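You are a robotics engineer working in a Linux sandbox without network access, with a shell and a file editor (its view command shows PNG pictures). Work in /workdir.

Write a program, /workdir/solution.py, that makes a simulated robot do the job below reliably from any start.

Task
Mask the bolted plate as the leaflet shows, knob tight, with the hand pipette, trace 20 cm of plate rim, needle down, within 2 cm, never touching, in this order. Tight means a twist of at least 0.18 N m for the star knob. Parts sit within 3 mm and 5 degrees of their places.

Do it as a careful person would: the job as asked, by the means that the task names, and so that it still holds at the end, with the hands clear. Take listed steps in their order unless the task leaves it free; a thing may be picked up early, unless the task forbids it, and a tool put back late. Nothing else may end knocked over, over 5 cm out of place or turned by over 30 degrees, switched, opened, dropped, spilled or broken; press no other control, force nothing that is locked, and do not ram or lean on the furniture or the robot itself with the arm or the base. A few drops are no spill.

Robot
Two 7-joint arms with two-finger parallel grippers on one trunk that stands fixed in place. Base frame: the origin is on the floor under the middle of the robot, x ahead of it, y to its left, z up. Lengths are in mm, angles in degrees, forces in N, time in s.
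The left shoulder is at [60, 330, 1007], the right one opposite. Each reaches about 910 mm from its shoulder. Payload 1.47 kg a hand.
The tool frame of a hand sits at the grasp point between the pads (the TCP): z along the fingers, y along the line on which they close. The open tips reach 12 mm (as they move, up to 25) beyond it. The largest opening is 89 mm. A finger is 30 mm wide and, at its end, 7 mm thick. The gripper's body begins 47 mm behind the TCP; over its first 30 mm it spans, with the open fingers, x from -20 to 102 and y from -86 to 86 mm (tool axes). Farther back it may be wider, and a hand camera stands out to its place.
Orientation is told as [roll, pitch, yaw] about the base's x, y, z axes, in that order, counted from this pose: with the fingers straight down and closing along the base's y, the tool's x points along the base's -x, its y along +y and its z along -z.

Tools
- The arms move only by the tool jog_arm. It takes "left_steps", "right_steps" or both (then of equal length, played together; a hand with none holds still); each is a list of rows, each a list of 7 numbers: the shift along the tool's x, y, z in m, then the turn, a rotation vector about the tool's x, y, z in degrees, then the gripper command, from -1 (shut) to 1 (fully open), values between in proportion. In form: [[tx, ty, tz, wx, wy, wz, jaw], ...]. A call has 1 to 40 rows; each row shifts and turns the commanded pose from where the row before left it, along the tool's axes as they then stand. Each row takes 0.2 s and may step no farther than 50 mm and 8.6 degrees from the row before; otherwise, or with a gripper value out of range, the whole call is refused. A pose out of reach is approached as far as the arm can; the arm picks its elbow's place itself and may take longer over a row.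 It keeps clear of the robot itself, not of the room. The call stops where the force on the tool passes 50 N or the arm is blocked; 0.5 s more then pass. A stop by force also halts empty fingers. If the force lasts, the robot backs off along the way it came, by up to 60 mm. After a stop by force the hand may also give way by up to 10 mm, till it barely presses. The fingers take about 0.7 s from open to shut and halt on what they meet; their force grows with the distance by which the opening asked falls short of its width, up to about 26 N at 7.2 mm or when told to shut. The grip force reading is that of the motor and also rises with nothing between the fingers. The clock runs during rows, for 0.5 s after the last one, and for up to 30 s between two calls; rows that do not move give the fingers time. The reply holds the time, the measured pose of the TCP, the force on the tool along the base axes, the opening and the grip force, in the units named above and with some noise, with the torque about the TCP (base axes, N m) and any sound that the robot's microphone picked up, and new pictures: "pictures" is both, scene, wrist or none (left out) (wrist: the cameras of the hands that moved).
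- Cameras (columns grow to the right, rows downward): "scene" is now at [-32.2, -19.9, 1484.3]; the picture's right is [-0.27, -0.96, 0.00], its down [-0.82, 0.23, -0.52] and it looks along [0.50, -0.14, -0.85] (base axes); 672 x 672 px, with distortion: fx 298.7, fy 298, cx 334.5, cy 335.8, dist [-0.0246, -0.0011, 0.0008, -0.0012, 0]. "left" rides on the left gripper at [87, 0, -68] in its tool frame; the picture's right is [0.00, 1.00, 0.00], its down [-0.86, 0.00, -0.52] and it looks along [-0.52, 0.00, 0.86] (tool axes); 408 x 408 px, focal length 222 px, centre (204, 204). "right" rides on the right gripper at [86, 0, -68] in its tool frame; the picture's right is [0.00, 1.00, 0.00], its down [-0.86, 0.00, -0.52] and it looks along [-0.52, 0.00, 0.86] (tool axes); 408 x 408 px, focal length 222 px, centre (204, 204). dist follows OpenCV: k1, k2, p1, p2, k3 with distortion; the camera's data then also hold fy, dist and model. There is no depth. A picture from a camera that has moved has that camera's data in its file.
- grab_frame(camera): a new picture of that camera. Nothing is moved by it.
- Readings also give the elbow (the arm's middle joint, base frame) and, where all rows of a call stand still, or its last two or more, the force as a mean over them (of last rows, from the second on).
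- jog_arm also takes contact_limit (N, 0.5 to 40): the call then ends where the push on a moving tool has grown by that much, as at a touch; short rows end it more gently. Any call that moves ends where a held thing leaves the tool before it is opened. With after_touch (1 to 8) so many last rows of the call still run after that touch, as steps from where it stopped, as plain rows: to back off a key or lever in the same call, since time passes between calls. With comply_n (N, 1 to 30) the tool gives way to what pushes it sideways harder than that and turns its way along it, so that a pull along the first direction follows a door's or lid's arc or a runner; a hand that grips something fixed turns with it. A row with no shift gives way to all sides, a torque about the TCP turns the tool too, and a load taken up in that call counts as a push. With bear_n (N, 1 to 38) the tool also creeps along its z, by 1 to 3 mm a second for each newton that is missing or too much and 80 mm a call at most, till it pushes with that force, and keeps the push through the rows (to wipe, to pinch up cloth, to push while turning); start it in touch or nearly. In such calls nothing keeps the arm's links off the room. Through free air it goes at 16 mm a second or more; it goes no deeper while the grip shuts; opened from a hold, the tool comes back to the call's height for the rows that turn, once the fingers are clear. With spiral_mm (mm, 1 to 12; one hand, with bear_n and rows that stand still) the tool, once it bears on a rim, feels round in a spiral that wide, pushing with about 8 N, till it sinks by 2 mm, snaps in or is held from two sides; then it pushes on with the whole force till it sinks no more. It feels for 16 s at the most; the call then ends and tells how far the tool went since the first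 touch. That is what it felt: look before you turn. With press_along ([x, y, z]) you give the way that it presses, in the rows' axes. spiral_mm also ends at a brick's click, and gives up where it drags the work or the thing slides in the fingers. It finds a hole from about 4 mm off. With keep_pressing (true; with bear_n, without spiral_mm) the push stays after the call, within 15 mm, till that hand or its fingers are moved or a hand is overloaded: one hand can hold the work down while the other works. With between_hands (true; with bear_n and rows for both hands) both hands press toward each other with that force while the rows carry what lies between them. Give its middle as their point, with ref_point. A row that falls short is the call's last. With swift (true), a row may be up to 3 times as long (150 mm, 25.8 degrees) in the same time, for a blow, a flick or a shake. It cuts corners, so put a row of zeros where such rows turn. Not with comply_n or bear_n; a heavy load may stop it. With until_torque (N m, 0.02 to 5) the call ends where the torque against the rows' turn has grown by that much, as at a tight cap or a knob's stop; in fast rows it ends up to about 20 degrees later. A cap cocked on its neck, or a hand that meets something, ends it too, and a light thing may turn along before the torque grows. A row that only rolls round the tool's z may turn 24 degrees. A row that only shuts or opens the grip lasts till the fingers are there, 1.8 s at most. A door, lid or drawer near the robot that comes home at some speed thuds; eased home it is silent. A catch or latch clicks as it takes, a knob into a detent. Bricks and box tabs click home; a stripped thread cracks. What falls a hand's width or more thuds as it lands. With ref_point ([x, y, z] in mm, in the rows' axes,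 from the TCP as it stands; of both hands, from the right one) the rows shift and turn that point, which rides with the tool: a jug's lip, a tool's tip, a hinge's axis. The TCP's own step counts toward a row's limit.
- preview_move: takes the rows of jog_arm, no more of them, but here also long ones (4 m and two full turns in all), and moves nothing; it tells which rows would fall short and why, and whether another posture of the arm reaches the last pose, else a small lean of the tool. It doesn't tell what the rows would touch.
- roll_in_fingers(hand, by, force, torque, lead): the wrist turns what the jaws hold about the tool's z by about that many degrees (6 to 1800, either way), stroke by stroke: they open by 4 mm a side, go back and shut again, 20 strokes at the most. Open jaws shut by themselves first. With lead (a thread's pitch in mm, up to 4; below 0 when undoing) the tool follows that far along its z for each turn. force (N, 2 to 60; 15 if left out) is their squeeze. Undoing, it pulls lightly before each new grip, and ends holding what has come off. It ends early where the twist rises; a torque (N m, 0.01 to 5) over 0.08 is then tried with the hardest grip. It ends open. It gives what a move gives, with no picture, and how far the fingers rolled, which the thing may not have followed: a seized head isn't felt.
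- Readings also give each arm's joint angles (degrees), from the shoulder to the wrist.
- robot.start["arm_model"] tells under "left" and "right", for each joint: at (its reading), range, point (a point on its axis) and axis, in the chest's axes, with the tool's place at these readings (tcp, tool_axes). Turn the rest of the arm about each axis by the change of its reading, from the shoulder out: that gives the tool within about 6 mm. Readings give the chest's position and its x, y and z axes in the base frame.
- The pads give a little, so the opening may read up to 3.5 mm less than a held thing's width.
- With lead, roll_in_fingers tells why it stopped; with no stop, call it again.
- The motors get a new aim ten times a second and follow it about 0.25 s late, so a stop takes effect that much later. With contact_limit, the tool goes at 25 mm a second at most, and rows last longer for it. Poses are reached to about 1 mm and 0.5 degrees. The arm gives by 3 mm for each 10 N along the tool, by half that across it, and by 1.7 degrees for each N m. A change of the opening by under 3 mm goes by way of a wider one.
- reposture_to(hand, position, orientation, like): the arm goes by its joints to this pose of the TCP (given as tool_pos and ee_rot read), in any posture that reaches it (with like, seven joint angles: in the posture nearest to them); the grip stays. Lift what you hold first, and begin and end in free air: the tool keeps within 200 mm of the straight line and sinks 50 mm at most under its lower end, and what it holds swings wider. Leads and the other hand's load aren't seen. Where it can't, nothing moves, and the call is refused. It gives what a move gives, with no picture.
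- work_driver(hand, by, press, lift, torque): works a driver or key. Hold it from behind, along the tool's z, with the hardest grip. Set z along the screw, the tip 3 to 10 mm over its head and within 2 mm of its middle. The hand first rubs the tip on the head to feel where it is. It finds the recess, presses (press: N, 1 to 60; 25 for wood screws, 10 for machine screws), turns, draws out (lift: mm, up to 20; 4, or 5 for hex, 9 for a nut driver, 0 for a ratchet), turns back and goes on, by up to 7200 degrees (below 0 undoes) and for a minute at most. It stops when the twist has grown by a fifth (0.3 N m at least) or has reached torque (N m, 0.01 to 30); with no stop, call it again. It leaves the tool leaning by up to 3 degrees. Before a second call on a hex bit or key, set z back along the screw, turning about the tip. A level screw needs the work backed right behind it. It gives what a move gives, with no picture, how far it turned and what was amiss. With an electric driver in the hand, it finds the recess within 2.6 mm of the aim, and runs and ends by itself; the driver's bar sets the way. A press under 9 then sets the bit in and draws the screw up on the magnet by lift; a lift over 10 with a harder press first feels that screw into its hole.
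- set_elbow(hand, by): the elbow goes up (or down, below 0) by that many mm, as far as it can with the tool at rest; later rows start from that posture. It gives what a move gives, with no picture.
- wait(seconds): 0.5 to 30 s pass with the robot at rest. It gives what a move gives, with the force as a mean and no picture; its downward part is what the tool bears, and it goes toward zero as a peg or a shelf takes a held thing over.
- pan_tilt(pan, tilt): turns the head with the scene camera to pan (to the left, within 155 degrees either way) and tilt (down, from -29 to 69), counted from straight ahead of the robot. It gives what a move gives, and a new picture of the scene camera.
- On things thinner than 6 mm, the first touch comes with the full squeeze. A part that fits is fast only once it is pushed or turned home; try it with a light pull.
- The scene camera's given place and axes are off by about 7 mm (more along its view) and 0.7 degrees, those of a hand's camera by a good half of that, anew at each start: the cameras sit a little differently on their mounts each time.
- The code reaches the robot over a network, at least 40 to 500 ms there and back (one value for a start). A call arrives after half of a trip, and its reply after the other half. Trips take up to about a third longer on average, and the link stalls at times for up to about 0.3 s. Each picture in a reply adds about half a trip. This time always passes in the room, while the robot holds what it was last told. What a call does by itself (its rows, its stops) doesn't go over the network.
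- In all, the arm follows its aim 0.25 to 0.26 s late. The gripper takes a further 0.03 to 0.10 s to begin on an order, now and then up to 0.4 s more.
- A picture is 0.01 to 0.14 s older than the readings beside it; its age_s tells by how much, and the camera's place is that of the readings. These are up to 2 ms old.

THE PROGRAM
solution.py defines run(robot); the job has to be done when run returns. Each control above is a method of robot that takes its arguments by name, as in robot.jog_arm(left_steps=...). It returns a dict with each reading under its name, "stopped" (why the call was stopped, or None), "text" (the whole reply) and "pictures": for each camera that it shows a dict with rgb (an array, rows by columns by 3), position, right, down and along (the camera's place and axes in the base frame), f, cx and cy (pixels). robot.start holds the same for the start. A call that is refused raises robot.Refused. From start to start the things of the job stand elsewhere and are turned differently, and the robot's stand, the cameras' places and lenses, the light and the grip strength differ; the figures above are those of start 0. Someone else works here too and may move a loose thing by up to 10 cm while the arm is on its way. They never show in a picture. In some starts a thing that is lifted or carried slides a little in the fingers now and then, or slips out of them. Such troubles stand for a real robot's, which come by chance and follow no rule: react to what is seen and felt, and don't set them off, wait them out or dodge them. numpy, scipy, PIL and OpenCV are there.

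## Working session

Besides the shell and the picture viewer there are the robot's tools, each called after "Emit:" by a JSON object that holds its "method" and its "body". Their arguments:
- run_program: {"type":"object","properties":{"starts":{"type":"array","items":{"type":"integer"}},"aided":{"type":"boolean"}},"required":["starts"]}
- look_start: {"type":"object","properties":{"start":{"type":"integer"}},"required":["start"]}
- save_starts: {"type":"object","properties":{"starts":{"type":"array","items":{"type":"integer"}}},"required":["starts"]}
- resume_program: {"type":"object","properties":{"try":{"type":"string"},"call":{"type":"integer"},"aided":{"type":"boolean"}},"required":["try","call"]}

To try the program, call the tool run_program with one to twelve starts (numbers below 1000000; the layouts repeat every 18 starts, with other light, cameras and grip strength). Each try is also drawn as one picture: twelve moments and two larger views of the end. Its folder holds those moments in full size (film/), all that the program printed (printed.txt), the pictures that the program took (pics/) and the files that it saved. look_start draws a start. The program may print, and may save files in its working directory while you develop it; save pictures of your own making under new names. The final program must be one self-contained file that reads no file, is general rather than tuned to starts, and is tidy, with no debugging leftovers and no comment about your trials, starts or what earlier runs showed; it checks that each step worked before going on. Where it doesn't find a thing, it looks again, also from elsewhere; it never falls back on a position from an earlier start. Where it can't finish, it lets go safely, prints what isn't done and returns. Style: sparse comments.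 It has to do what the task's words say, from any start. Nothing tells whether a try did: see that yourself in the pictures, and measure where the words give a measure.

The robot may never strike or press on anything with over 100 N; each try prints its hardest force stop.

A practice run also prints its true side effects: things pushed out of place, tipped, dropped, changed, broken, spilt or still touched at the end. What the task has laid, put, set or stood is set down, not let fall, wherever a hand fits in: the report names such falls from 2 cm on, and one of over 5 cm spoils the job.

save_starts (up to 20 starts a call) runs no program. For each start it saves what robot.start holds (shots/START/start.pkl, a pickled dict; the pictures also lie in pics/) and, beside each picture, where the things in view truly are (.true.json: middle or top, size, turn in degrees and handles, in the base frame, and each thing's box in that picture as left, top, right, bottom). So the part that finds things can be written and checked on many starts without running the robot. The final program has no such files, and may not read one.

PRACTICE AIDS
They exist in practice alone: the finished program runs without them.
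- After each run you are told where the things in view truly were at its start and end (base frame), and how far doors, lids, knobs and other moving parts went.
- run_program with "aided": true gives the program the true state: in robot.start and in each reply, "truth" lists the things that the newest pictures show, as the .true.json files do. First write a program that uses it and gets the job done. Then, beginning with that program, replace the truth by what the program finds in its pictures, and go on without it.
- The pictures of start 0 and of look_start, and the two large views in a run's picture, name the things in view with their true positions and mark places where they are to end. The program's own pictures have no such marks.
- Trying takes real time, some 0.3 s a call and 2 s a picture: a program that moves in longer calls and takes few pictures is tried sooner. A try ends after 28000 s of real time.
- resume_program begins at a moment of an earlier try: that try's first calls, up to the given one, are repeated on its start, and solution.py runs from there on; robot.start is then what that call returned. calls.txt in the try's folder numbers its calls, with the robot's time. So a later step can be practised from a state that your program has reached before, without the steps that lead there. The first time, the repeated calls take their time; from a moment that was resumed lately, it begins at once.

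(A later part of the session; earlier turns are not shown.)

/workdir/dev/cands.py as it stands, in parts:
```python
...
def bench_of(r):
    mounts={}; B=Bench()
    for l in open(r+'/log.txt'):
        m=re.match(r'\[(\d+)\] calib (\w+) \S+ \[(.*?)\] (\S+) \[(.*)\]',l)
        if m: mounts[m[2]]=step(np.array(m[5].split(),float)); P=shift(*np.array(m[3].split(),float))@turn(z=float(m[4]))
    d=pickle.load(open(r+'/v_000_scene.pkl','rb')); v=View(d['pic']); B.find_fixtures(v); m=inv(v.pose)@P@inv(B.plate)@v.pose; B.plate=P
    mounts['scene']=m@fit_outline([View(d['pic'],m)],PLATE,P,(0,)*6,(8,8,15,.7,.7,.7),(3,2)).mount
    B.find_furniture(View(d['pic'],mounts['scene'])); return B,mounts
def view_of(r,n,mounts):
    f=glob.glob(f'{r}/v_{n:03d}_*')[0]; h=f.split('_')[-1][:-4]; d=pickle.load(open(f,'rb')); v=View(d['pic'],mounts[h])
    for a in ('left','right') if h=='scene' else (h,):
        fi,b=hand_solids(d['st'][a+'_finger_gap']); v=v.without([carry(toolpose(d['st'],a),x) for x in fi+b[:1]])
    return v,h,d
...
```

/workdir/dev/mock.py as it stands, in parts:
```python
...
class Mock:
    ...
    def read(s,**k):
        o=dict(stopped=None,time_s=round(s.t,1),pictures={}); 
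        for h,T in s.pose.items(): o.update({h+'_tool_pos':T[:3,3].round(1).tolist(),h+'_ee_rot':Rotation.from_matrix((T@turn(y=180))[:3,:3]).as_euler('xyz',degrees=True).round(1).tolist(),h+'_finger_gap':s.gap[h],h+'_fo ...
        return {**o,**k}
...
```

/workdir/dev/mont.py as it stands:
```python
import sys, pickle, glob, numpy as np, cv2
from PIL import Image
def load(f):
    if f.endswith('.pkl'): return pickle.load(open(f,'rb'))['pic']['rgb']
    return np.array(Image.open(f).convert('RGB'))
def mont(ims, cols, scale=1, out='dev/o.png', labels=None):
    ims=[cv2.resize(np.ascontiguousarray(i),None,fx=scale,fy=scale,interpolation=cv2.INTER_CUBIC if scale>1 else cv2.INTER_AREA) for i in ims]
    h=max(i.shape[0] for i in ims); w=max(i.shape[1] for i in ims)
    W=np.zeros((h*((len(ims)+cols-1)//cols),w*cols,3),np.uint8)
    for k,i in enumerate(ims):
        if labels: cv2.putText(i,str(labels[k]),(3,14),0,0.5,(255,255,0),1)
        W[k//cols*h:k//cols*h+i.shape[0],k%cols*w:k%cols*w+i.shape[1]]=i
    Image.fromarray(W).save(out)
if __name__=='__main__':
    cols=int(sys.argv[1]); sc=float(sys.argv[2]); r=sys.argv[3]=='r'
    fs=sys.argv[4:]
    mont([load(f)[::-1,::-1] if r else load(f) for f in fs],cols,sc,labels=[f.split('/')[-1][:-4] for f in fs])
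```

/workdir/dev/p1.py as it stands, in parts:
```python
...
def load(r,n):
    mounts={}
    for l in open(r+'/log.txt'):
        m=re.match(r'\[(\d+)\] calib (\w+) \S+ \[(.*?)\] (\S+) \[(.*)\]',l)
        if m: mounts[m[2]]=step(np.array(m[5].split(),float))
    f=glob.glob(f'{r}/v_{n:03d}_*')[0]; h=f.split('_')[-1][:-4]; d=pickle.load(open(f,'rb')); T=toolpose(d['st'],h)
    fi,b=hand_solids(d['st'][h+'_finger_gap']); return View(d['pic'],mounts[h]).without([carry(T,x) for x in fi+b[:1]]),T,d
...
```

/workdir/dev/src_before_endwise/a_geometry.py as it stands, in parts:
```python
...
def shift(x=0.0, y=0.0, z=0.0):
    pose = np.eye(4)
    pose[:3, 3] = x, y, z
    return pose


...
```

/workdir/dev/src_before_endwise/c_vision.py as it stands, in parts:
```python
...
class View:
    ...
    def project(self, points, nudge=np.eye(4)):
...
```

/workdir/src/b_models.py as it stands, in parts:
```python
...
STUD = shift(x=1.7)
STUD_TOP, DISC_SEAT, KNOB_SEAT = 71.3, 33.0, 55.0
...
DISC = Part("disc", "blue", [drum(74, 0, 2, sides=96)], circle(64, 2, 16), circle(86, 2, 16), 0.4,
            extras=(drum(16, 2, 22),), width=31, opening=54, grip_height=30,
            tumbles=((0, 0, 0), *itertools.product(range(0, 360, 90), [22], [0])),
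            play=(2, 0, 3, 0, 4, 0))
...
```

```bash
cd /workdir; grep -h "STEP" runs/022_*/log.txt | sed 's/^\[[0-9]*\] //' | sort | uniq -c; for s in 311 313 314 315 316; do echo "=== $s"; awk '/DROP knob/{f=1} f{print} /STEP/{if(f) exit}' runs/022_start$s/log.txt | grep "^\[" | grep -v "lined\|AGAIN the knob could\|slipped" | sed 's/  */ /g; s/inf /. /g; s/stopped.*//' | cut -c1-165; done
```

```text
      1 STEP FAILED the knob could not be picked up again
      1 STEP FAILED the knob was not found
      1 STEP FAILED the red bung could not be picked up again
      6 STEP OK disc
      6 STEP OK green bung
      4 STEP OK knob
     11 STEP OK red bung
=== 311
[18] DROP knob 0.02 [ 358.3 -598.8 842.3]
[24] fallen knob [ 358.4 -598.8 739.5] [ 367.3 -530.8 753.7 -72.3 65.8 20.9]
[24] plan stray knob right [ . . . . . . . . . . . . . . . . . 21.9 24.4 . . . . . . . 0.8 22.7 20.1 . 23.5 23. 28.3] [378.4 -33.2 772.3 4.4 12.3 -8.6]
[25] close knob [ 358.4 -523.5 756.5] err [ 3.4 2.5 -0.5] 26.4 1.4 0.1 -0.4
[25] grasp failed 31.0
[31] fallen knob [ 367.3 -530.8 739.5] [ 362.9 -530.8 752. -70.9 66. 24.8]
[31] plan stray knob right [ . . . . . . . . . . . . . . . . . 23. . . . . . . . . . 20.8 21.1 22.5 25.5 . 24.1] [366.5 -32.8 772.8 -10.1 9.3 -6.6]
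[31] grasp failed 30.0
[37] fallen knob [ 362.9 -530.8 739.5] [ 362.6 -531.4 753.1 -70.6 66.6 24. ]
[37] plan stray knob right [ . . . . . . . . . . . . . . . . . 22.8 23.3 . . . . . . . . 21.4 20.6 26.7 22.5 23.8 30.8] [366.3 -33. 774.1 -8.6 7.5 -7.4]
[37] grasp failed 31.8
[37] STEP FAILED the knob could not be picked up again
=== 313
[19] DROP knob 0.8 [ 468.1 -220.7 880.2]
[25] fallen knob [ 468.1 -220.7 770.2] [ 427.3 -184. 776.7 -2.6 19. 98.1]
[25] plan stray knob right [3. 5.3 2.2 . . . . . . . . . . . . . . . . . . . . . . . . . . . . . inf] [393.6 21.6 815.1 9. -2.4 66.2]
[26] close knob [ 426.8 -182. 788. ] err [-2.2 1. -3. ] 63.1 0.1 0.5 -0.7
[27] gauge [-1.1 2.7 7. ] 0.64 gap 37.0 true [-2.1 -2.2 3.5] tilt 43 vs 0.3
[27] press 8 [-0.3 -0.7 15.2] [] [ 0.4 0.8 -3.1]
[27] feel [ 7.2 -3.6 12.5] []
[27] roll 0.0 the jaws are shut, and hold nothing [ 415. -150.8 836.1] 0.1
[27] roll 0.0 the jaws are shut, and hold nothing [ 415. -150.8 836.1] 0.1
[27] AGAIN the knob did not run home
[34] AGAIN the knob was not found
[40] fallen knob [ 413.4 -150.7 769.7] [ 467.4 -124.8 800.7 -2.6 0.5 -100. ]
[40] plan stray knob right [ . . . 0. 0. 11.8 12.7 . . . . . . . . . . . . 6.9 8. 16.1 17.2 . . . . . . . . . inf] [456.5 26.7 817.2 0.3 1.5 2.9]
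[41] close knob [ 467.3 -124.7 789. ] err [ 0.3 -0.7 -0. ] 63.9 -0.3 -0.1 0.1
[42] gauge [ -2.9 -11.9 -1.5] 0.74 gap 17.9 true [-0.6 -0.6 0.6] tilt 91 vs 90.3
[42] handover 4.2 0 [ 534. 38.1 1000. 90. -0. -8.1] [505.9 -34.6 997.7 -91.1 -2.3 5.9]
[45] gauge [ 2.4 1.6 -14. ] 0.51 gap 33.4 true [ 2.3 0.8 11.9] tilt 3 vs 0.2
[45] put [-0.1 0.2 -7.5]
[46] plan knob left 0.0 [493.4 224.5 739.7] [446.2 -13.7 772.7 0. 0. -1. ]
[47] seen knob [493.7 224.5 751.2] err [ 0.7 -0.5 -0.8] 0.0
[48] close knob [494.1 224.8 751.2] err [ 1.1 -0.2 -0.8] 84.4 0.3 -0.6 -0.8
[49] gauge [ 0.2 0.3 -1.8] 0.89 gap 33.8 true [-1. -0.9 0.7] tilt 0 vs 0.3
[49] press 8 [ 1.5 -0.2 8.4] [] [ 2. 1.1 -0.8]
[49] roll 1080.0 None [ 415. -150.3 830.8] 50.9
[49] roll 1980.0 None [ 415.1 -150.6 828.1] 50.9
[49] roll 2164.0 the twist at the wrist rose to the torque asked for [ 414.9 -150.9 828.4] 50.9
[50] left knob 0.97 [ 0.1 -0.1 -0.7]
[50] STEP OK knob
=== 314
[18] DROP knob 0.8 [ 411.7 -224.8 879.4]
[21] fallen knob [ 411.7 -225. 769.4] False
[28] fallen knob [ 364.9 -240.6 793.2] [ 367.7 -238.5 774.8 49.6 78.7 36.6]
[28] plan stray knob None [. . . . . . . . . . . . . . . . . . . . . . . . . . . . . . . . inf] None
[34] fallen knob [ 367.7 -238.5 771.1] False
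[41] fallen knob [ 364.9 -240.5 793.5] False
[47] fallen knob [ 443.8 -150.5 769.4] False
[50] fallen knob [ 279.2 -484.4 739.4] False
[53] fallen knob [ 507.2 -498.2 739.4] False
[56] fallen knob [ 668.6 -404.9 739.4] False
[59] fallen knob [278.7 183.2 739.4] False
[62] fallen knob [668.1 104.3 739.4] False
[65] fallen knob [506.7 197.3 739.4] False
[65] AGAIN the knob was not found again
[72] AGAIN the knob was not found
[72] STEP FAILED the knob was not found
=== 315
[18] DROP knob 0.5 [ 417.3 -342.4 880.8]
[24] fallen knob [ 417.3 -342.4 806.2] [ 374.8 -189.8 786.3 -19.6 82.2 53.4]
[24] plan stray knob right [ . . . . . . . . . . . . . . 26.7 . 21.4 30.6 . . . . . . . . . . 27.6 . 22.6 . inf] [345.4 23.4 808.7 1.5 3.6 81.9]
[24] grasp failed 30.5
[30] fallen knob [ 374.8 -189.8 769. ] [ 375.3 -184.6 783. -19.5 72.1 66.5]
[30] plan stray knob right [ . 15.8 10.4 . . . . . . . . . . . . . 26.4 . . . . . . . . . . . . . 28.2 . inf] [347.8 28.7 813.2 -26.9 -18.5 49.2]
[31] close knob [ 373.6 -176.1 790.6] err [ 0.6 -1.1 -0.4] 87.1 -0.4 1.1 0.5
[32] gauge [-0.6 0.3 -0.1] 0.74 gap 33.3 true [ 0.1 -0. 3.1] tilt 3 vs 0.2
[32] press 8 [-0.2 0.3 5.8] [] [ 0.2 -3.6 0.8]
[32] roll 1030.0 None [ 415.2 -149.9 831.9] 50.9
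[32] roll 1920.0 None [ 414.7 -150.3 828.8] 50.9
[32] roll 2179.0 the twist at the wrist rose to the torque asked for [ 415. -150.2 828.2] 50.9
[33] left knob 0.93 [-0.3 -0.3 -0.3]
[33] STEP OK knob
=== 316
[18] DROP knob 0.8 [ 448.3 -232. 880.1]
[24] fallen knob [ 448.2 -232. 769.7] [ 447.5 -238.5 762.2 -9.9 14.1 98.5]
[24] plan stray knob left [. . . . . . . . . . . . . . . . . . . . . . . . . . . . . . . . inf] [682.3 -55.7 794.7 -8.1 -5.7 88.3]
[30] fallen knob [ 447.5 -238.5 770.5] [ 447.7 -238.7 762. -10. 15.5 98.3]
[30] plan stray knob left [. . . . . . . . . . . . . . . . . . . . . . . . . . . . . . . . inf] [682.1 -55.7 794.5 -9. -5.8 88.3]
[36] fallen knob [ 447.7 -238.7 770.5] [ 444.2 -233.3 795.4 10.6 -16.7 -98. ]
[36] plan stray knob right [ . . . 0.8 0.8 . . . . . . . . . . . . . . 5.3 7.3 16. 22.9 . . . . . . . . . inf] [395.1 14.6 811.6 -9.6 -6.1 -42. ]
[37] close knob [ 445.1 -235.2 784.1] err [ 0.1 -0.2 0.1] 71.4 -1.0 -0.1 -0.2
[38] gauge [-3.4 -5.4 7. ] 0.85 gap 18.6 true [ 0. 0.1 -0. ] tilt 90 vs 90.1
[38] handover 4.2 0 [ 534.1 38.2 1000. 90. -0. -8.2] [ 506.8 -33.8 1000.7 -86.1 9.5 -2.3]
[41] gauge [-0.4 1.3 0.9] 0.42 gap 33.1 true [1.1 0.2 4.5] tilt 11 vs 0.4
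[41] put [-0. 0.1 -2.8]
[42] plan knob left 0.0 [521.9 211. 739.4] [476.9 -14.5 772.4 0. 0. -1.1]
[43] seen knob [522. 210.7 750.9] err [ 1. -0.3 -1.1] 0.0
[44] close knob [522.3 210.9 750.9] err [ 1.3 -0.1 -1.1] 89.7 -1.2 0.4 -0.5
[45] gauge [ 0.1 0.2 -0.8] 0.89 gap 33.3 true [-1.1 -0.1 0. ] tilt 0 vs 0.2
[45] press 8 [ 0.5 -0.5 8.3] [] [-0.5 0.5 -0.4]
[45] roll 1080.0 None [ 414.5 -149.7 831.1] 50.5
[45] roll 1980.0 None [ 415.3 -149.6 827.9] 50.5
[45] roll 2164.0 the twist at the wrist rose to the torque asked for [ 415.3 -150.5 828.1] 50.8
[46] left knob 0.96 [-0.5 -0.2 -0. ]
[46] STEP OK knob
```

```bash
cd /workdir && cat dev/cands.py dev/lib.py; python3 - <<'EOF'
import pickle
d=pickle.load(open('/workdir/runs/022_start311/v_022_right.pkl','rb'))
print([t for t in d['truth'] if 'knob' in t['name']])
EOF
```

```text
import os; os.environ['OMP_NUM_THREADS']=os.environ['OPENBLAS_NUM_THREADS']='1'
exec(open('/workdir/dev/lib.py').read()); cv2.setNumThreads(1)
def bench_of(r):
    mounts={}; B=Bench()
    for l in open(r+'/log.txt'):
        m=re.match(r'\[(\d+)\] calib (\w+) \S+ \[(.*?)\] (\S+) \[(.*)\]',l)
        if m: mounts[m[2]]=step(np.array(m[5].split(),float)); P=shift(*np.array(m[3].split(),float))@turn(z=float(m[4]))
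    d=pickle.load(open(r+'/v_000_scene.pkl','rb')); v=View(d['pic']); B.find_fixtures(v); m=inv(v.pose)@P@inv(B.plate)@v.pose; B.plate=P
    mounts['scene']=m@fit_outline([View(d['pic'],m)],PLATE,P,(0,)*6,(8,8,15,.7,.7,.7),(3,2)).mount
    B.find_furniture(View(d['pic'],mounts['scene'])); return B,mounts
def view_of(r,n,mounts):
    f=glob.glob(f'{r}/v_{n:03d}_*')[0]; h=f.split('_')[-1][:-4]; d=pickle.load(open(f,'rb')); v=View(d['pic'],mounts[h])
    for a in ('left','right') if h=='scene' else (h,):
        fi,b=hand_solids(d['st'][a+'_finger_gap']); v=v.without([carry(toolpose(d['st'],a),x) for x in fi+b[:1]])
    return v,h,d
def one(r):
    B,mounts=bench_of(r); out=[]
    ns=[0]+[int(m[1])-1 for l in open(r+'/log.txt') if (m:=re.match(r'\[(\d+)\] +seen',l))]
    ns+=[int(m[1])-1 for l in open(r+'/log.txt') if (m:=re.match(r'\[(\d+)\] plan (knob|pipette)',l))]
    for n in sorted(set(ns)):
        v,h,d=view_of(r,n,mounts); w=B.beside_fixtures(v); reg=B.top if h=='scene' else around(toolpose(d['st'],h)[:3,3],200)
        for part in (PIPETTE,KNOB):
            for rough in search(w,part,B.height+part.rest,reg,4):
                if not within(B.top,rough[:3,3]): continue
                fit=refine(w,part,rough); c=carry(fit.pose,[-48.5,0,0] if part is PIPETTE else [0,0,11])
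                t=[t for t in d['truth'] or [] if part.name in t['name']]
                out.append(dict(r=r,n=n,h=h,part=part.name,pose=fit.pose,rough=rough,borne=fit.borne,t=t[0] if t else None,err=(inv(fit.pose)[:3,:3]@(c-t[0]['centre'])) if t else np.full(3,999.)))
    return r,(B.plate,B.leaflet,B.top,mounts),out
if __name__=='__main__':
    from multiprocessing import Pool
    R=Pool(os.cpu_count()).map(one,sorted(glob.glob('runs/011_*')+glob.glob('runs/012_*')))
    pickle.dump(R,open('/tmp/cands.pkl','wb'))
import sys, pickle, glob, json, time; sys.path.insert(0,'/workdir/dev')
for _f in sorted(glob.glob('/workdir/src/*.py')): exec(compile(open(_f).read(),_f,'exec'))
from mont import mont
np.set_printoptions(suppress=True,linewidth=170,precision=1)
def toolpose(st,h): 
    T=shift(*st[h+'_tool_pos']); T[:3,:3]=Rotation.from_euler('xyz',st[h+'_ee_rot'],degrees=True).as_matrix(); return T@turn(y=180)
def overlay(v,items,S=1):
    im=cv2.resize(v.rgb,None,fx=S,fy=S,interpolation=cv2.INTER_CUBIC).clip(0,255); im=(255*(im/255)**.75)
    im[cv2.resize(v.blind,None,fx=S,fy=S)>0]*=[1,.7,1]; im=im.astype(np.uint8)
    for part,T in items:
        pts,_=outline(v,part.solids,T,2.5/S)
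        for q in (v.project(carry(T,pts))+.5)*S-.5: cv2.circle(im,tuple(q.round().astype(int)),0,(255,255,0),-1)
    return im
Bench.beside_fixtures=lambda s,v: s.on_table(v).without([carry(s.plate,PLATE_HULL)])
from dataclasses import replace
[{'name': 'star knob', 'centre': [360.0, -525.0, 757.0], 'size': [33.0, 39.0, 23.0], 'yaw': -78.0, 'tilt': 90, 'foot_top_z': [740.0, 773.0]}]
```

```bash
cd /workdir && cat > dev/k1.py <<'EOF'
# collect the three-view tours of fallen knobs
exec(open('/workdir/dev/cands.py').read().split('def one')[0])
cases=[]
for r in sorted(glob.glob('runs/01[58]_*')+glob.glob('runs/02[12]_*')):
    L=[(int(m[1]),m[2],m[3]) for l in open(r+'/log.txt') if (m:=re.match(r'\[(\d+)\] fallen knob \[(.*?)\] (.*)',l))]
    if not L: continue
    B,mounts=bench_of(r); B.fitted=[(DISC,B.plate@STUD@shift(z=DISC_SEAT))]; last=None
    for n,p,res in L:
        for first,close in ((n-6,0),(n-3,1)) if res!='False' else ((n-3,0),):
            try: vs=[view_of(r,k,mounts) for k in range(first,first+3)]
            except Exception as e: continue
            if any(h=='scene' for _,h,_ in vs): continue
            t=[t for _,_,d in vs for t in d['truth'] or [] if 'knob' in t['name']]
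            if not t: continue
            key=(r,close,tuple(t[0]['centre']))
            if sum(c['key']==key for c in cases)>=2: continue
            cases.append(dict(key=key,r=r,first=first,close=close,t=t[0],views=[v for v,_,_ in vs],B=B))
print(len(cases))
pickle.dump([dict(c,views=[(v.picture,v.mount,v.blind) for v in c['views']],B=(c['B'].plate,c['B'].leaflet,c['B'].top)) for c in cases],open('/tmp/knobs.pkl','wb'))
ims=[]
for c in cases:
    if c['close'] and not any(o[0]==c['key'] for o in ims):
        row=[]
        for v in c['views']:
            q=v.project(np.array(c['t']['centre'])).round().astype(int); im=np.pad(v.rgb,((50,50),(50,50),(0,0)))[q[1]:q[1]+100,q[0]:q[0]+100]
            row.append((255*(im/255)**.75).astype(np.uint8))
        ims.append((c['key'],np.hstack(row),f"{c['r'][-3:]} {c['t']['tilt']}"))
mont([i for _,i,_ in ims],4,1.1,labels=[l for _,_,l in ims])
EOF
python3 dev/k1.py
```

```text
71
```

View /workdir/dev/o.png

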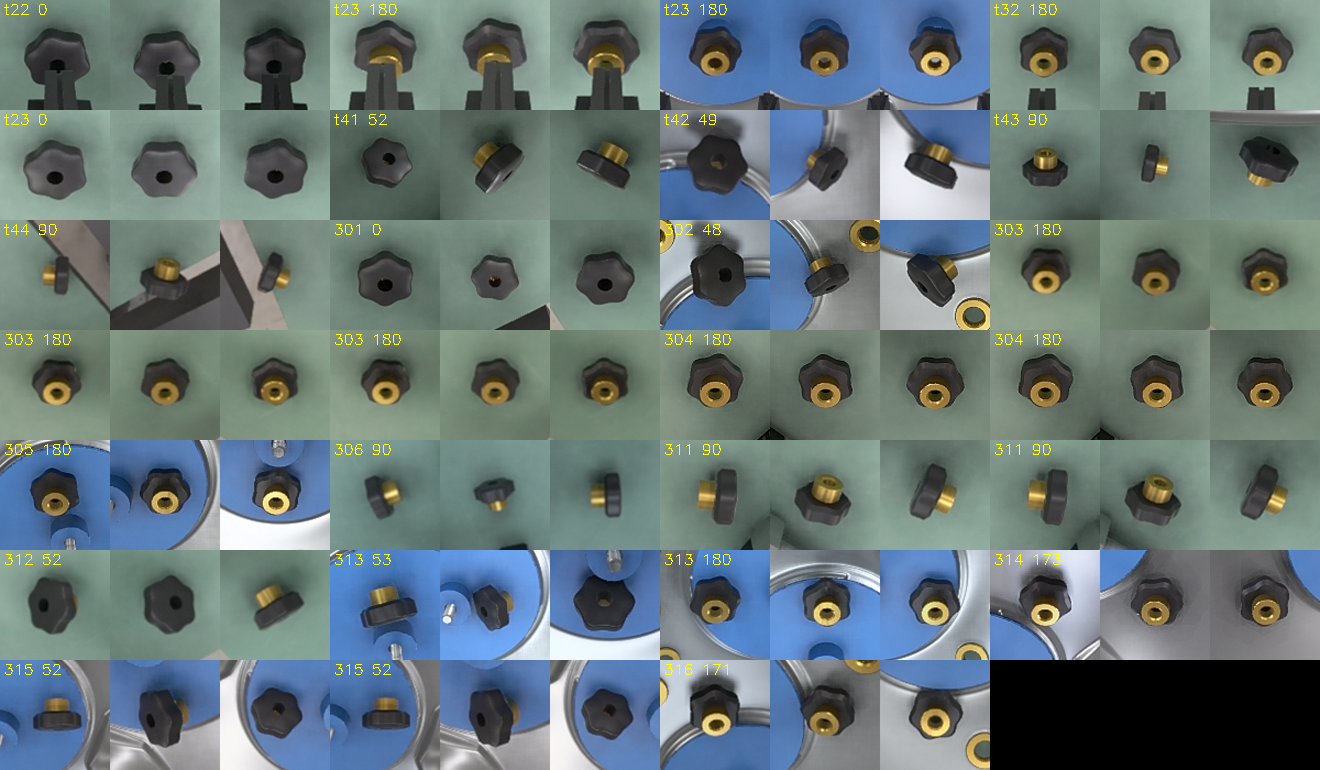

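```bash
cd /workdir && ls && wc -l src/*.py && cat src/a_geometry.py src/b_models.py
```

```text
dev
pics
runs
shots
solution.py
src
start0
  109 src/a_geometry.py
  215 src/b_models.py
  253 src/c_vision.py
  206 src/d_arm.py
  156 src/e_bench.py
  593 src/f_job.py
 1532 total
"""Masks the seat plate as its leaflet shows, then traces its rim with the pipette.

Lengths are in mm, angles in degrees, and a pose is a 4 x 4 matrix in the base frame.
"""
import itertools
import re
from collections import namedtuple
from contextlib import suppress
from dataclasses import dataclass
from functools import cached_property, lru_cache, partial

import cv2
import numpy as np
from numpy.linalg import inv, norm
from scipy.interpolate import CubicSpline, RBFInterpolator
from scipy.ndimage import gaussian_filter1d, map_coordinates
from scipy.optimize import least_squares
from scipy.spatial import ConvexHull, cKDTree
from scipy.spatial.transform import Rotation


class Trouble(Exception):
    """A step did not work."""


class Astray(Trouble):
    """A part is not where it should be, and was last known near a point."""

    def __init__(self, part, point, why):
        super().__init__(f"the {part.name} {why}")
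        self.part, self.point = part, point


# Geometry

def shift(x=0.0, y=0.0, z=0.0):
    pose = np.eye(4)
    pose[:3, 3] = x, y, z
    return pose


def turn(x=0.0, y=0.0, z=0.0):
    pose = np.eye(4)
    pose[:3, :3] = cv2.Rodrigues(np.radians([x, y, z], dtype=float))[0]
    return pose


def step(six):
    return shift(*six[:3]) @ turn(*six[3:])


def difference(a, b):
    """The shift and turn that lead from pose a to pose b, in the axes of a."""
    d = inv(a) @ b
    return np.r_[d[:3, 3], Rotation.from_matrix(d[:3, :3]).as_rotvec(degrees=True)]


def distance(a, b):
    return norm(a[:3, 3] - b[:3, 3])


def carry(pose, points):
    return np.asarray(points, float) @ pose[:3, :3].T + pose[:3, 3]


def swing(axis):
    """The least turn that takes z to this direction."""
    pivot = np.cross([0, 0, 1.0], axis)
    angle = np.degrees(np.arctan2(norm(pivot), axis[2]))
    return turn(*(pivot * angle / max(norm(pivot), 1e-9)))


def heading(vector):
    return np.degrees(np.arctan2(vector[1], vector[0]))


def wrap(angle):
    return (angle + 180) % 360 - 180


def polar(radius, angle, z):
    radius, angle, z = np.broadcast_arrays(radius, np.radians(angle), z)
    return np.stack([radius * np.cos(angle), radius * np.sin(angle), z], -1)


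def circle(radius, z, count):
    return polar(radius, np.arange(count) * 360 / count, z)


def drum(radius, bottom, top, top_radius=None, sides=32):
    return np.vstack([circle(radius, bottom, sides), circle(top_radius or radius, top, sides)])


def grid(xs, ys, zs):
    return np.array(list(itertools.product(xs, ys, zs)), float)


def skin(solids, spacing=5.0):
    """Points spread over the faces of convex solids."""
    points = []
    for solid in solids:
        for a, b, c in solid[ConvexHull(solid).simplices]:
            count = int(max(norm(b - a), norm(c - a), norm(c - b)) / spacing) + 2
            u, v = np.mgrid[0:1:count * 1j, 0:1:count * 1j].reshape(2, -1, 1)
            points.append(a + u * (b - a) + u * v * (c - b))
    points = np.vstack(points)
    return points[np.unique((points / spacing).round(), axis=0, return_index=True)[1]]


# The things

TABLE = 740.0
WORKSPACE = np.array([(120, -950), (1020, -950), (1020, 700), (120, 700)], float)
HELD = turn(x=180)
TIPS = 24.0
TONES = {"brass": (0.5, 0.5, -1), "blue": (-0.5, -0.5, 1), "red": (1, -1.2, 0.2),
         "green": (-0.5, 1, -0.5), "black": (-0.1, -0.8, -0.1), "white": (0.7, 0, 0.3)}

Hold = namedtuple("Hold", "grip width opening")


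@dataclass(eq=False)
class Part:
    """A kind of thing, in its own axes, with z up as it rests."""
    name: str
    colour: str
    solids: list            # the convex pieces that have this colour
    inside: np.ndarray      # points that show this colour
    around: np.ndarray      # points that do not
    contrast: float
    yaws: tuple = (0,)
    rest: float = 0.0       # height of the origin over the table
    extras: tuple = ()      # pieces of other colours
    width: float = 0.0      # finger gap when it is held
    opening: float = 0.0
    grip_height: float = 0.0
    spins: tuple = tuple(range(0, 360, 15))
    leans: tuple = (0,)
    handle: tuple = ()      # height and width of a piece that leaves room for a second hand
    tumbles: tuple = ()     # how it may lie after a fall, as turns about its z, y and x
    faces: tuple = ()       # pieces that stand out against the rest when it is held
    play: tuple = (0.3, 0, 3, 0, 4, 0)  # how far a picture may move it between the fingers

    @cached_property
    def cloud(self):
        return skin([*self.solids, *self.extras])

    @cached_property
    def middle(self):
        return shift(z=(self.cloud[:, 2].min() + self.cloud[:, 2].max()) / 2)

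    @property
    def holds(self):
        """Straight from above, or else slanted for a longer reach."""
        beyond = self.grip_height - TIPS
        return [Hold(shift(z=TIPS) @ turn(y=pitch) @ shift(z=beyond + 0.3 * abs(pitch)) @ HELD,
                     self.width, self.opening) for pitch in (0, 20, -20)]

    @property
    def hold(self):
        return self.holds[0]

    @property
    def makeshifts(self):
        """Holds by the edge of the pads or from end to end, for when it has fallen over."""
        if not self.handle:
            return []
        (height, width), length = self.handle, np.ptp(self.cloud[:, 2])
        grips = [(shift(z=-height), width)]
        for side in (1, -1):
            for edge, pitch in ((11, 40), (11, 60), (11, 76), (11, 90), (6, 104), (6, 120)):
                grips.append((shift(side * edge) @ turn(y=side * pitch) @ shift(z=-height), width))
            grips.append((shift(-7) @ turn(x=side * 90) @ inv(self.middle), length))
        return [Hold(shift(z=TIPS - 3.5) @ grip @ turn(z=spin), span, span + 12)
                for grip, span in grips for spin in range(0, self.spins[1], 30)]


def upright(grip):
    return grip[2, 2] < -0.7


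def passable(grip):
    """Whether the top of a part held so is free for the other hand."""
    return abs(grip[1, 2]) < 0.7 and grip[2, 2] > -0.1


def tumbles(tilts):
    return ((0, 0, 0), (0, 180, 0), *itertools.product(range(0, 360, 45), tilts, [0]))


def bung(colour, stem, flange):
    plug = np.vstack([drum(stem - 3, -10.7, -6, stem), circle(stem - 0.5, 0, 32)])
    solids = [drum(stem, 2, 21, stem - 0.25), drum(flange, 0, 2), plug]
    return Part(colour + " bung", colour, solids, circle(4, 10, 4), circle(23, 8, 8), 0.25,
                rest=16, width=2 * stem - 0.5, opening=2 * stem + 16, grip_height=29.5,
                handle=(1, 2 * flange - 0.5), tumbles=tumbles([104]))


def along_x(solid):
    return carry(turn(y=90), solid)


def ring_poses():
    rings = []
    for x, y, z, a, b in [(113.0, 0, 43.3, -0.433, 0), (104.0, 52.7, 43.5, -0.398, -0.129),
                          (78.0, 97.7, 43.8, -0.291, -0.226), (132.1, 99.3, 65.2, -0.902, -0.447),
                          (13.8, 184.1, 66.5, -0.082, -0.425)]:
        rings += [shift(x, side * y, z) @ swing([a, side * b, 1]) for side in (1, -1)[:1 + (y > 0)]]
    return rings


def rim_profile():
    """Radius and height of the rim over the angle from the plate's back."""
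    half = np.array([
        [0, 15, 30, 45, 60, 75, 90, 105, 120, 130, 140, 150, 160, 170, 180],
        [172.3, 178.4, 191.3, 204.1, 217.3, 229.2, 236.9, 239.8, 247.5, 249.5, 230.9, 199.1, 176.1,
         149.9, 143.1],
        [100.4, 97.7, 92.4, 87.9, 81.9, 77.3, 75.2, 72.8, 68.0, 60.2, 46.8, 32.2, 43.2, 61.2, 72.3],
    ]).T
    whole = np.vstack([half[:0:-1] * [-1, 1, 1], half])
    return CubicSpline(whole[:, 0], whole[:, 1:], bc_type="periodic")


def rim(angles, outward=0.0, upward=0.0):
    radius, height = RIM(angles).T
    return polar(radius + outward, angles, height + upward)


def bowl(points):
    radius, height = RIM(np.degrees(np.arctan2(points[:, 1], points[:, 0]))).T
    share = np.clip((norm(points[:, :2], axis=1) - 85) / (radius - 93), 0, 1)
    return 30 + (height + 3 - 30) * share ** 1.5


def dish_profile():
    """Height of the plate's upper face over its x and y."""
    known = np.vstack([circle(85, 30, 18), rim(np.arange(0, 360, 15), -8, 4),
                       *(carry(ring, circle(24, -2, 10)) for ring in RINGS)])
    rest = RBFInterpolator(known[:, :2], known[:, 2] - bowl(known), kernel="linear")
    return lambda points: bowl(points) + rest(points[:, :2])


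def plate_cloud():
    edge = rim(np.arange(0, 360, 1.2), 2.4)
    face = (np.linspace(0.1, 1, 45)[:, None, None] * edge[:, :2]).reshape(-1, 2)
    stud = carry(STUD, skin([drum(4, 30, STUD_TOP, sides=8)]))
    return np.vstack([np.c_[face, DISH(face)], edge, stud])


def hand_solids(gap):
    """The fingers, and the rest of the hand, as convex pieces in the tool frame."""
    half = gap / 2
    tip = np.sqrt(55 ** 2 - (half - 8.2) ** 2) - 30.1
    knee = [np.interp(gap, (0, 14, 30, 44, 89), values)
            for values in ((53, 59, 66, 72, 86), (-39, -41.5, -45.5, -50, -71))]
    blade = [(half, tip), (half + 7, tip), (half + 13, tip - 10), (half + 13, tip - 40),
             (half, tip - 40)]
    link = [(half + 4, tip - 40), (half + 16, tip - 45), knee, (50, -91), (20, -60)]
    fingers = [np.array([(x, side * y, z) for y, z in section for x in (-breadth, breadth)])
               for section, breadth in ((blade, 15), (link, 7.5)) for side in (1, -1)]
    body = [grid((-35, 35), (-55, 55), (-47, -140)), grid((35, 112), (-16, 16), (-64, -100)),
            grid((-57, -32), (-25, 25), (-80, -122)), drum(45, -140, -290, sides=12)]
    return fingers, body


@lru_cache
def hand_clouds(gap):
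    """Points on the finger blades, and on the rest of the hand."""
    fingers, body = hand_solids(gap)
    return skin(fingers[:2], 4), np.vstack([skin(fingers[2:]), skin(body, 12)])


STUD = shift(x=1.7)
STUD_TOP, DISC_SEAT, KNOB_SEAT = 71.3, 33.0, 55.0
THREAD_START, THREAD_PITCH = 63.0, 1.25
RINGS = ring_poses()
RIM = rim_profile()
DISH = dish_profile()
PLATE_CLOUD = plate_cloud()
PLATE_HULL = np.vstack([rim(np.arange(0, 360, 5), 5, 3), circle(120, 15, 12)])
BOARD = turn(y=27)
EASEL = np.vstack([carry(BOARD, grid([-12], (-222, 222), (0, 305))), grid([193], (-222, 222), [0])])
EASEL_CLOUD = skin([EASEL], 12)
RACK_PATCH = skin([drum(29, -9, -8)], 4)
NEEDLE_TIP = np.array([-151.5, 0, 0])
CONE = grid(range(-115, -44, 10), [0], [4])
BESIDE_CONE = grid(range(-115, -60, 8), (-26, 26), [-10])
BESIDE_GRIP = np.vstack([grid(range(-20, 46, 22), (-36, 36), [0]), grid([74], (-8, 8), [0])])

PLATE = Part("plate", "brass", [carry(ring, drum(14, -1.7, 0)) for ring in RINGS],
             np.vstack([carry(ring, circle(10, 0, 4)) for ring in RINGS]),
             np.vstack([carry(ring, circle(23, 0, 4)) for ring in RINGS]), 0.12,
             yaws=tuple(range(0, 360, 5)))
LEAFLET = Part("leaflet", "white", [EASEL],
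               carry(BOARD, np.vstack([grid([0], (-198, 198), range(20, 290, 50)),
                                       grid([0], range(-180, 181, 40), (12, 285))])),
               carry(BOARD, np.vstack([grid([0], (-222, 222), range(20, 290, 50)),
                                       grid([0], range(-180, 181, 40), (-14, 311))])), 0.2,
               yaws=tuple(range(-48, 49, 4)))
DISC = Part("disc", "blue", [drum(74, 0, 2, sides=96)], circle(64, 2, 16), circle(86, 2, 16), 0.4,
            extras=(drum(16, 2, 22),), width=31, opening=54, grip_height=30,
            tumbles=((0, 0, 0), *itertools.product(range(0, 360, 90), [22], [0])),
            play=(2, 0, 3, 0, 4, 0))
KNOB = Part("knob", "black",
            [drum(16.6, 12.4, 21.6), *(drum(6.66, 12.4, 21.6, sides=16) + lobe
                                       for lobe in circle(12.13, 0, 6))],
            circle(10, 18, 6), circle(30, 14, 10), 0.3, extras=(drum(9.5, 0, 12.4),),
            width=33.6, opening=54, grip_height=33, spins=tuple(range(0, 360, 60)),
            handle=(4, 18.5), tumbles=((30, 0, 0), (30, 180, 0), *tumbles([70])))
RED, GREEN = bung("red", 7, 11.4), bung("green", 8.5, 12.8)
PIPETTE = Part("pipette", "black",
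               [np.vstack([grid((-26.5, 53.5), (-y, y), (-z, z))
                           for y, z in ((17, 12), (15.4, 15.4), (12, 17))])],
               grid(range(-20, 46, 13), (-12, 12), (-12, 12)), np.vstack([BESIDE_GRIP, CONE]),
               0.4, yaws=tuple(range(0, 360, 8)), rest=17,
               extras=(grid((-53, -26.5), (-17, 17), (-17, 17)), along_x(drum(10, -119, -53)),
                       along_x(drum(0.5, NEEDLE_TIP[0], -119, 5))),
               width=34, opening=50, grip_height=12, spins=(0,),
               leans=(0, -8, 8, -15, 15, -22, 22, -30, 30),
               tumbles=tuple(itertools.product([0], (0, -18, 18), (0, -35, 35))),
               faces=(grid((-26.5, 53.5), (-15, 15), (16.9, 17)),), play=(2, 0, 1, 0, 2, 0))
COUNTS = {DISC: 1, PIPETTE: 1, KNOB: 1, RED: 5, GREEN: 4}
```

```bash
cd /workdir && cat src/c_vision.py
```

```text
# Vision

Fit = namedtuple("Fit", "pose borne mount")


class View:
    """A picture with its camera, corrected by what is known of the camera's mount."""

    def __init__(self, picture, mount=np.eye(4)):
        self.picture, self.mount = picture, mount
        self.rgb = picture["rgb"].astype(np.float32)
        told = shift(*picture["position"])
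        told[:3, :3] = np.transpose([picture[axis] for axis in ("right", "down", "along")])
        self.pose = told @ mount
        self.focal = np.array([picture["f"], picture.get("fy", picture["f"])])
        self.centre = np.array([picture["cx"], picture["cy"]]) - 0.5
        self.dist = np.array(picture.get("dist", np.zeros(5)), float)
        self.blind = np.zeros(self.rgb.shape[:2], np.float32)

    def covered(self, solid):
        pixels = self.project(solid).clip(-9000, 9000).round().astype(np.int32)
        return cv2.fillConvexPoly(np.zeros_like(self.blind), cv2.convexHull(pixels), 1.0)

    def without(self, solids, beyond=None):
        """The same view, blind where the solids cover it, and beyond one more."""
        view = View(self.picture, self.mount)
        masks = [self.blind, *map(self.covered, solids)]
        view.blind = np.max(masks if beyond is None else masks + [1 - self.covered(beyond)], 0)
        return view

    def project(self, points, nudge=np.eye(4)):
        local = carry(inv(self.pose @ nudge), points)
        x, y = (local[..., i] / np.maximum(local[..., 2], 5.0) for i in (0, 1))
        k1, k2, p1, p2, k3 = self.dist
        r = np.minimum(x * x + y * y, 3.0)
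        gain = 1 + r * (k1 + r * (k2 + r * k3))
        bent = (x * gain + 2 * p1 * x * y + p2 * (r + 2 * x * x),
                y * gain + 2 * p2 * x * y + p1 * (r + 2 * y * y))
        return np.stack(bent, -1) * self.focal + self.centre

    def shows(self, pixels):
        inside = ((pixels > 3) & (pixels < np.array(self.blind.shape[::-1]) - 4)).all(-1)
        return inside & (sample(self.blind, pixels) < 0.01)

    def tone(self, colour):
        tone = self.rgb @ np.array(TONES[colour], np.float32)
        if colour == "black":  # lettering and glints are closed over
            return cv2.morphologyEx(tone, cv2.MORPH_CLOSE, np.ones((5, 5)))
        return tone

    def purity(self, colour):
        """Like tone, but its contrasts do not depend on the light."""
        if colour != "black" or self.blind.all():
            return np.log(self.rgb + 12) @ np.array(TONES[colour], np.float32)
        darkness = -np.log(self.rgb.max(-1) + 12)
        return np.clip(darkness - np.median(darkness[self.blind == 0]), -0.4, 0.7)

    def share(self, pose, points):
        return self.shows(self.project(carry(pose, points))).mean()

    def contrast(self, colour, pose, inside, around):
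        """How much more of a colour some points show than others; 0 if either are mostly hidden."""
        if min(self.share(pose, inside), self.share(pose, around)) < 0.4:
            return 0.0
        purity = self.purity(colour)
        places = [self.project(carry(pose, points)) for points in (inside, around)]
        inner, outer = (np.median(sample(purity, pixels[self.shows(pixels)])) for pixels in places)
        return inner - outer


def sample(image, pixels):
    return map_coordinates(image, [pixels[..., 1], pixels[..., 0]], order=1, mode="nearest")


def lattice(corners, cell, pad=0):
    low, span = np.min(corners, 0), np.ptp(corners, 0)
    axes = [low[i] + cell * np.arange(-pad, int(span[i] / cell) + pad + 1) for i in (0, 1)]
    return np.stack(np.meshgrid(*axes, [0.0], indexing="ij"), -1)[:, :, 0]


def within(polygon, points):
    faces = ConvexHull(np.asarray(polygon)[:, :2]).equations
    return (points[..., :2] @ faces[:, :2].T + faces[:, 2] < 1e-6).all(-1)


def search(views, part, floor, region, count, purities=None):
    """The level poses in a convex region at which a part's colour stands out, the best first.

    floor is the height at which it rests, or a function that tells it for each place.
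    """
    size = norm(part.around, axis=1).max()
    cell = np.clip(size / 50, 3, 8)
    pad = int(size / cell) + 2
    wide = lattice(region, cell, pad)
    wide[..., 2] = floor(wide) if callable(floor) else floor
    plan = wide[pad:-pad, pad:-pad]
    rows, columns = plan.shape[:2]
    purities = [cv2.GaussianBlur(purity, (0, 0), 0.8)
                for purity in purities or [view.purity(part.colour) for view in views]]

    @lru_cache(None)
    def layer(z):
        total = 0
        for view, purity in zip(views, purities):
            pixels = view.project(wide + [0, 0, z])
            seen = view.shows(pixels)
            total += np.float32([sample(purity, pixels) * seen, seen]) / len(views)
        return total

    def mean(probes):
        total = np.zeros((2, rows, columns), np.float32)
        for x, y, z in probes:
            i, j = pad + round(x / cell), pad + round(y / cell)
            total += layer(2 * cell * round(z / cell / 2))[:, i:i + rows, j:j + columns]
        return total[0] / np.maximum(total[1], 1), total[1] / len(probes)

    best, yaws = np.zeros((2, rows, columns))
    for yaw in part.yaws:
        (inner, seen), (outer, framed) = (mean(carry(turn(z=yaw), probes))
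                                          for probes in (part.inside, part.around))
        share = np.minimum(seen, framed)
        score = (inner - outer) * np.sqrt(share) * (share > 0.3)
        yaws[score > best] = yaw
        best = np.maximum(best, score)
    best *= within(region, plan)
    poses = []
    while len(poses) < count and best.max() > part.contrast:
        peak = np.unravel_index(best.argmax(), best.shape)
        poses.append(shift(*plan[peak]) @ turn(z=yaws[peak]))
        best[norm((plan - plan[peak])[..., :2], axis=-1) < 0.6 * size + 10] = 0
    return poses


def inset(polygon, margin):
    centre, sides, angle = cv2.minAreaRect(np.float32(polygon))
    return cv2.boxPoints((centre, np.subtract(sides, 2 * margin), angle)).astype(float)


def tabletop(view, plate):
    """How much each pixel looks like the green table round the plate, from 0 to 1."""
    hues = cv2.blur(np.dstack([view.purity("green"), view.purity("blue")]), (3, 3))
    grey, around = (np.transpose([sample(hues[..., i], view.project(carry(plate, points)))
                                  for i in (0, 1)])
                    for points in (circle(70, 30, 40), circle(330, 0, 90)))
    table = np.median(around[np.argsort(around[:, 0])[-40:]], 0)
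    tolerance = 0.5 * norm(table - np.median(grey, 0))
    return np.exp(-(norm(hues - table, axis=-1) / tolerance) ** 4).astype(np.float32)


def outline(view, solids, pose, spacing=2.5):
    """Points on the visible outline of convex solids, with their outward normals in the picture."""
    points, normals, owners, hulls = [], [], [], []
    for number, solid in enumerate(solids):
        pixels = view.project(carry(pose, solid))
        a = cv2.convexHull(pixels.astype(np.float32), returnPoints=False)[:, 0]
        b = np.roll(a, -1)
        sides = pixels[b] - pixels[a]
        lengths = norm(sides, axis=1) + 1e-9
        outward = sides[:, ::-1] * [1, -1] / lengths[:, None]
        ends = np.r_[0, np.cumsum(lengths)]
        along = np.arange(0, ends[-1], np.clip(spacing, ends[-1] / 200, ends[-1] / 16))
        k = np.searchsorted(ends[:-1], along, "right") - 1
        share = ((along - ends[k]) / lengths[k])[:, None]
        points.append(solid[a[k]] * (1 - share) + solid[b[k]] * share)
        normals.append(outward[k])
        owners.append(np.full(len(k), number))
        hulls.append((outward, (outward * pixels[a]).sum(1)))
    points, normals, owners = np.vstack(points), np.vstack(normals), np.concatenate(owners)
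    pixels = view.project(carry(pose, points))
    keep = view.shows(pixels) & view.shows(pixels + 2 * normals)
    for number, (outward, offsets) in enumerate(hulls):
        keep &= (owners == number) | (((pixels + normals) @ outward.T - offsets).max(1) > 0.5)
    return points[keep], normals[keep]


def edges(view, tone, solids, pose, reach):
    """Pairs outline points with the nearby places where the tone falls off."""
    points, normals = outline(view, solids, pose)
    pixels = view.project(carry(pose, points))
    offsets = np.arange(-reach - 2, reach + 2.01, 0.25)
    profile = sample(tone, pixels[:, None] + normals[:, None] * offsets[:, None])
    fall = -4 * gaussian_filter1d(profile, 3, axis=1, order=1, mode="nearest")
    peak = (fall * np.exp(-0.5 * (offsets / (reach + 1)) ** 2)).argmax(1)
    strength = fall[np.arange(len(peak)), peak]
    near = abs(offsets - offsets[peak][:, None]) < 2.6
    weight = np.maximum(fall - 0.5 * strength[:, None], 0) * near + 1e-9
    found = (weight * offsets).sum(1) / weight.sum(1)
    good = (strength > 2.0) & (abs(found) <= reach)
    places = pixels + normals * found[:, None]
    return points[good], places[good], normals[good], len(points)


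def fit_outline(views, part, pose, freedom, slack=(0,) * 6, reaches=(8, 4, 2.5), faces=()):
    """Fits a part's pose to pictures, and tells what share of its outline they bear out.

    freedom is the likely error of the pose in its six own axes, slack that of the camera's mount.
    faces are pieces of the part that have outlines of their own.
    """
    scale = np.r_[freedom, slack].astype(float)
    free = np.flatnonzero(scale)
    shapes = [part.solids, *([face] for face in faces)]
    sights = [(view, view.tone(part.colour), shape) for view in views for shape in shapes]

    def poses(state):
        change = np.zeros(12)
        change[free] = state * scale[free]
        return pose @ part.middle @ step(change[:6]) @ inv(part.middle), step(change[6:])

    def misses(state):
        trial, nudge = poses(state)
        return np.concatenate([
            ((view.project(carry(trial, points), nudge) - places) * normals).sum(1)
            for (view, _, _), (points, places, normals, _) in zip(sights, pairs)])

    def residuals(state):
        miss = misses(state) / (reach / 4)
        damped = np.arcsinh(miss) if reach > 4 else np.sign(miss) * np.sqrt(np.log1p(miss ** 2))
        return np.r_[damped * reach / 4, 0.5 * state]

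    state = np.zeros(len(free))
    for reach in reaches:
        trial, nudge = poses(state)
        pairs = [edges(view, tone, shape, view.pose @ inv(view.pose @ nudge) @ trial, reach)
                 for view, tone, shape in sights]
        state = least_squares(residuals, state, max_nfev=20).x
    trial, nudge = poses(state)
    size = np.ptp(views[0].project(carry(trial, part.solids[0])), axis=0).max()
    hits = np.exp(-0.5 * (misses(state) / np.clip(size / 120, 1, 2.5)) ** 2).sum()
    return Fit(trial, hits / max(sum(pair[3] for pair in pairs), 12), nudge)


def fit_held(view, part, pose):
    """Fits the pose of a part between the fingers, where it may have slid down and tipped."""
    centre = pose @ part.middle
    down = -pose[2, :3] * [1, 0, 1] - [0, 0, part is not PIPETTE]
    down /= max(norm(down), 0.1)

    def merit(fit):
        change = difference(centre, fit.pose @ part.middle)
        slide = max(change[:3] @ down, 0)
        return (fit.borne - 0.004 * slide - 0.015 * norm(change[:3] - slide * down)
                - 0.008 * abs(change[4]))

    fits = []
    for slide, tip in itertools.product((0, 4, 8, 12, 16), (0, -6, 6)):
        guess = centre @ shift(*slide * down) @ turn(y=tip) @ inv(part.middle)
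        fits.append(fit_outline([view], part, guess, part.play, reaches=(7, 4, 2.5),
                                faces=part.faces))
        if merit(fits[-1]) > 0.8:
            break
    return max(fits, key=merit)
```

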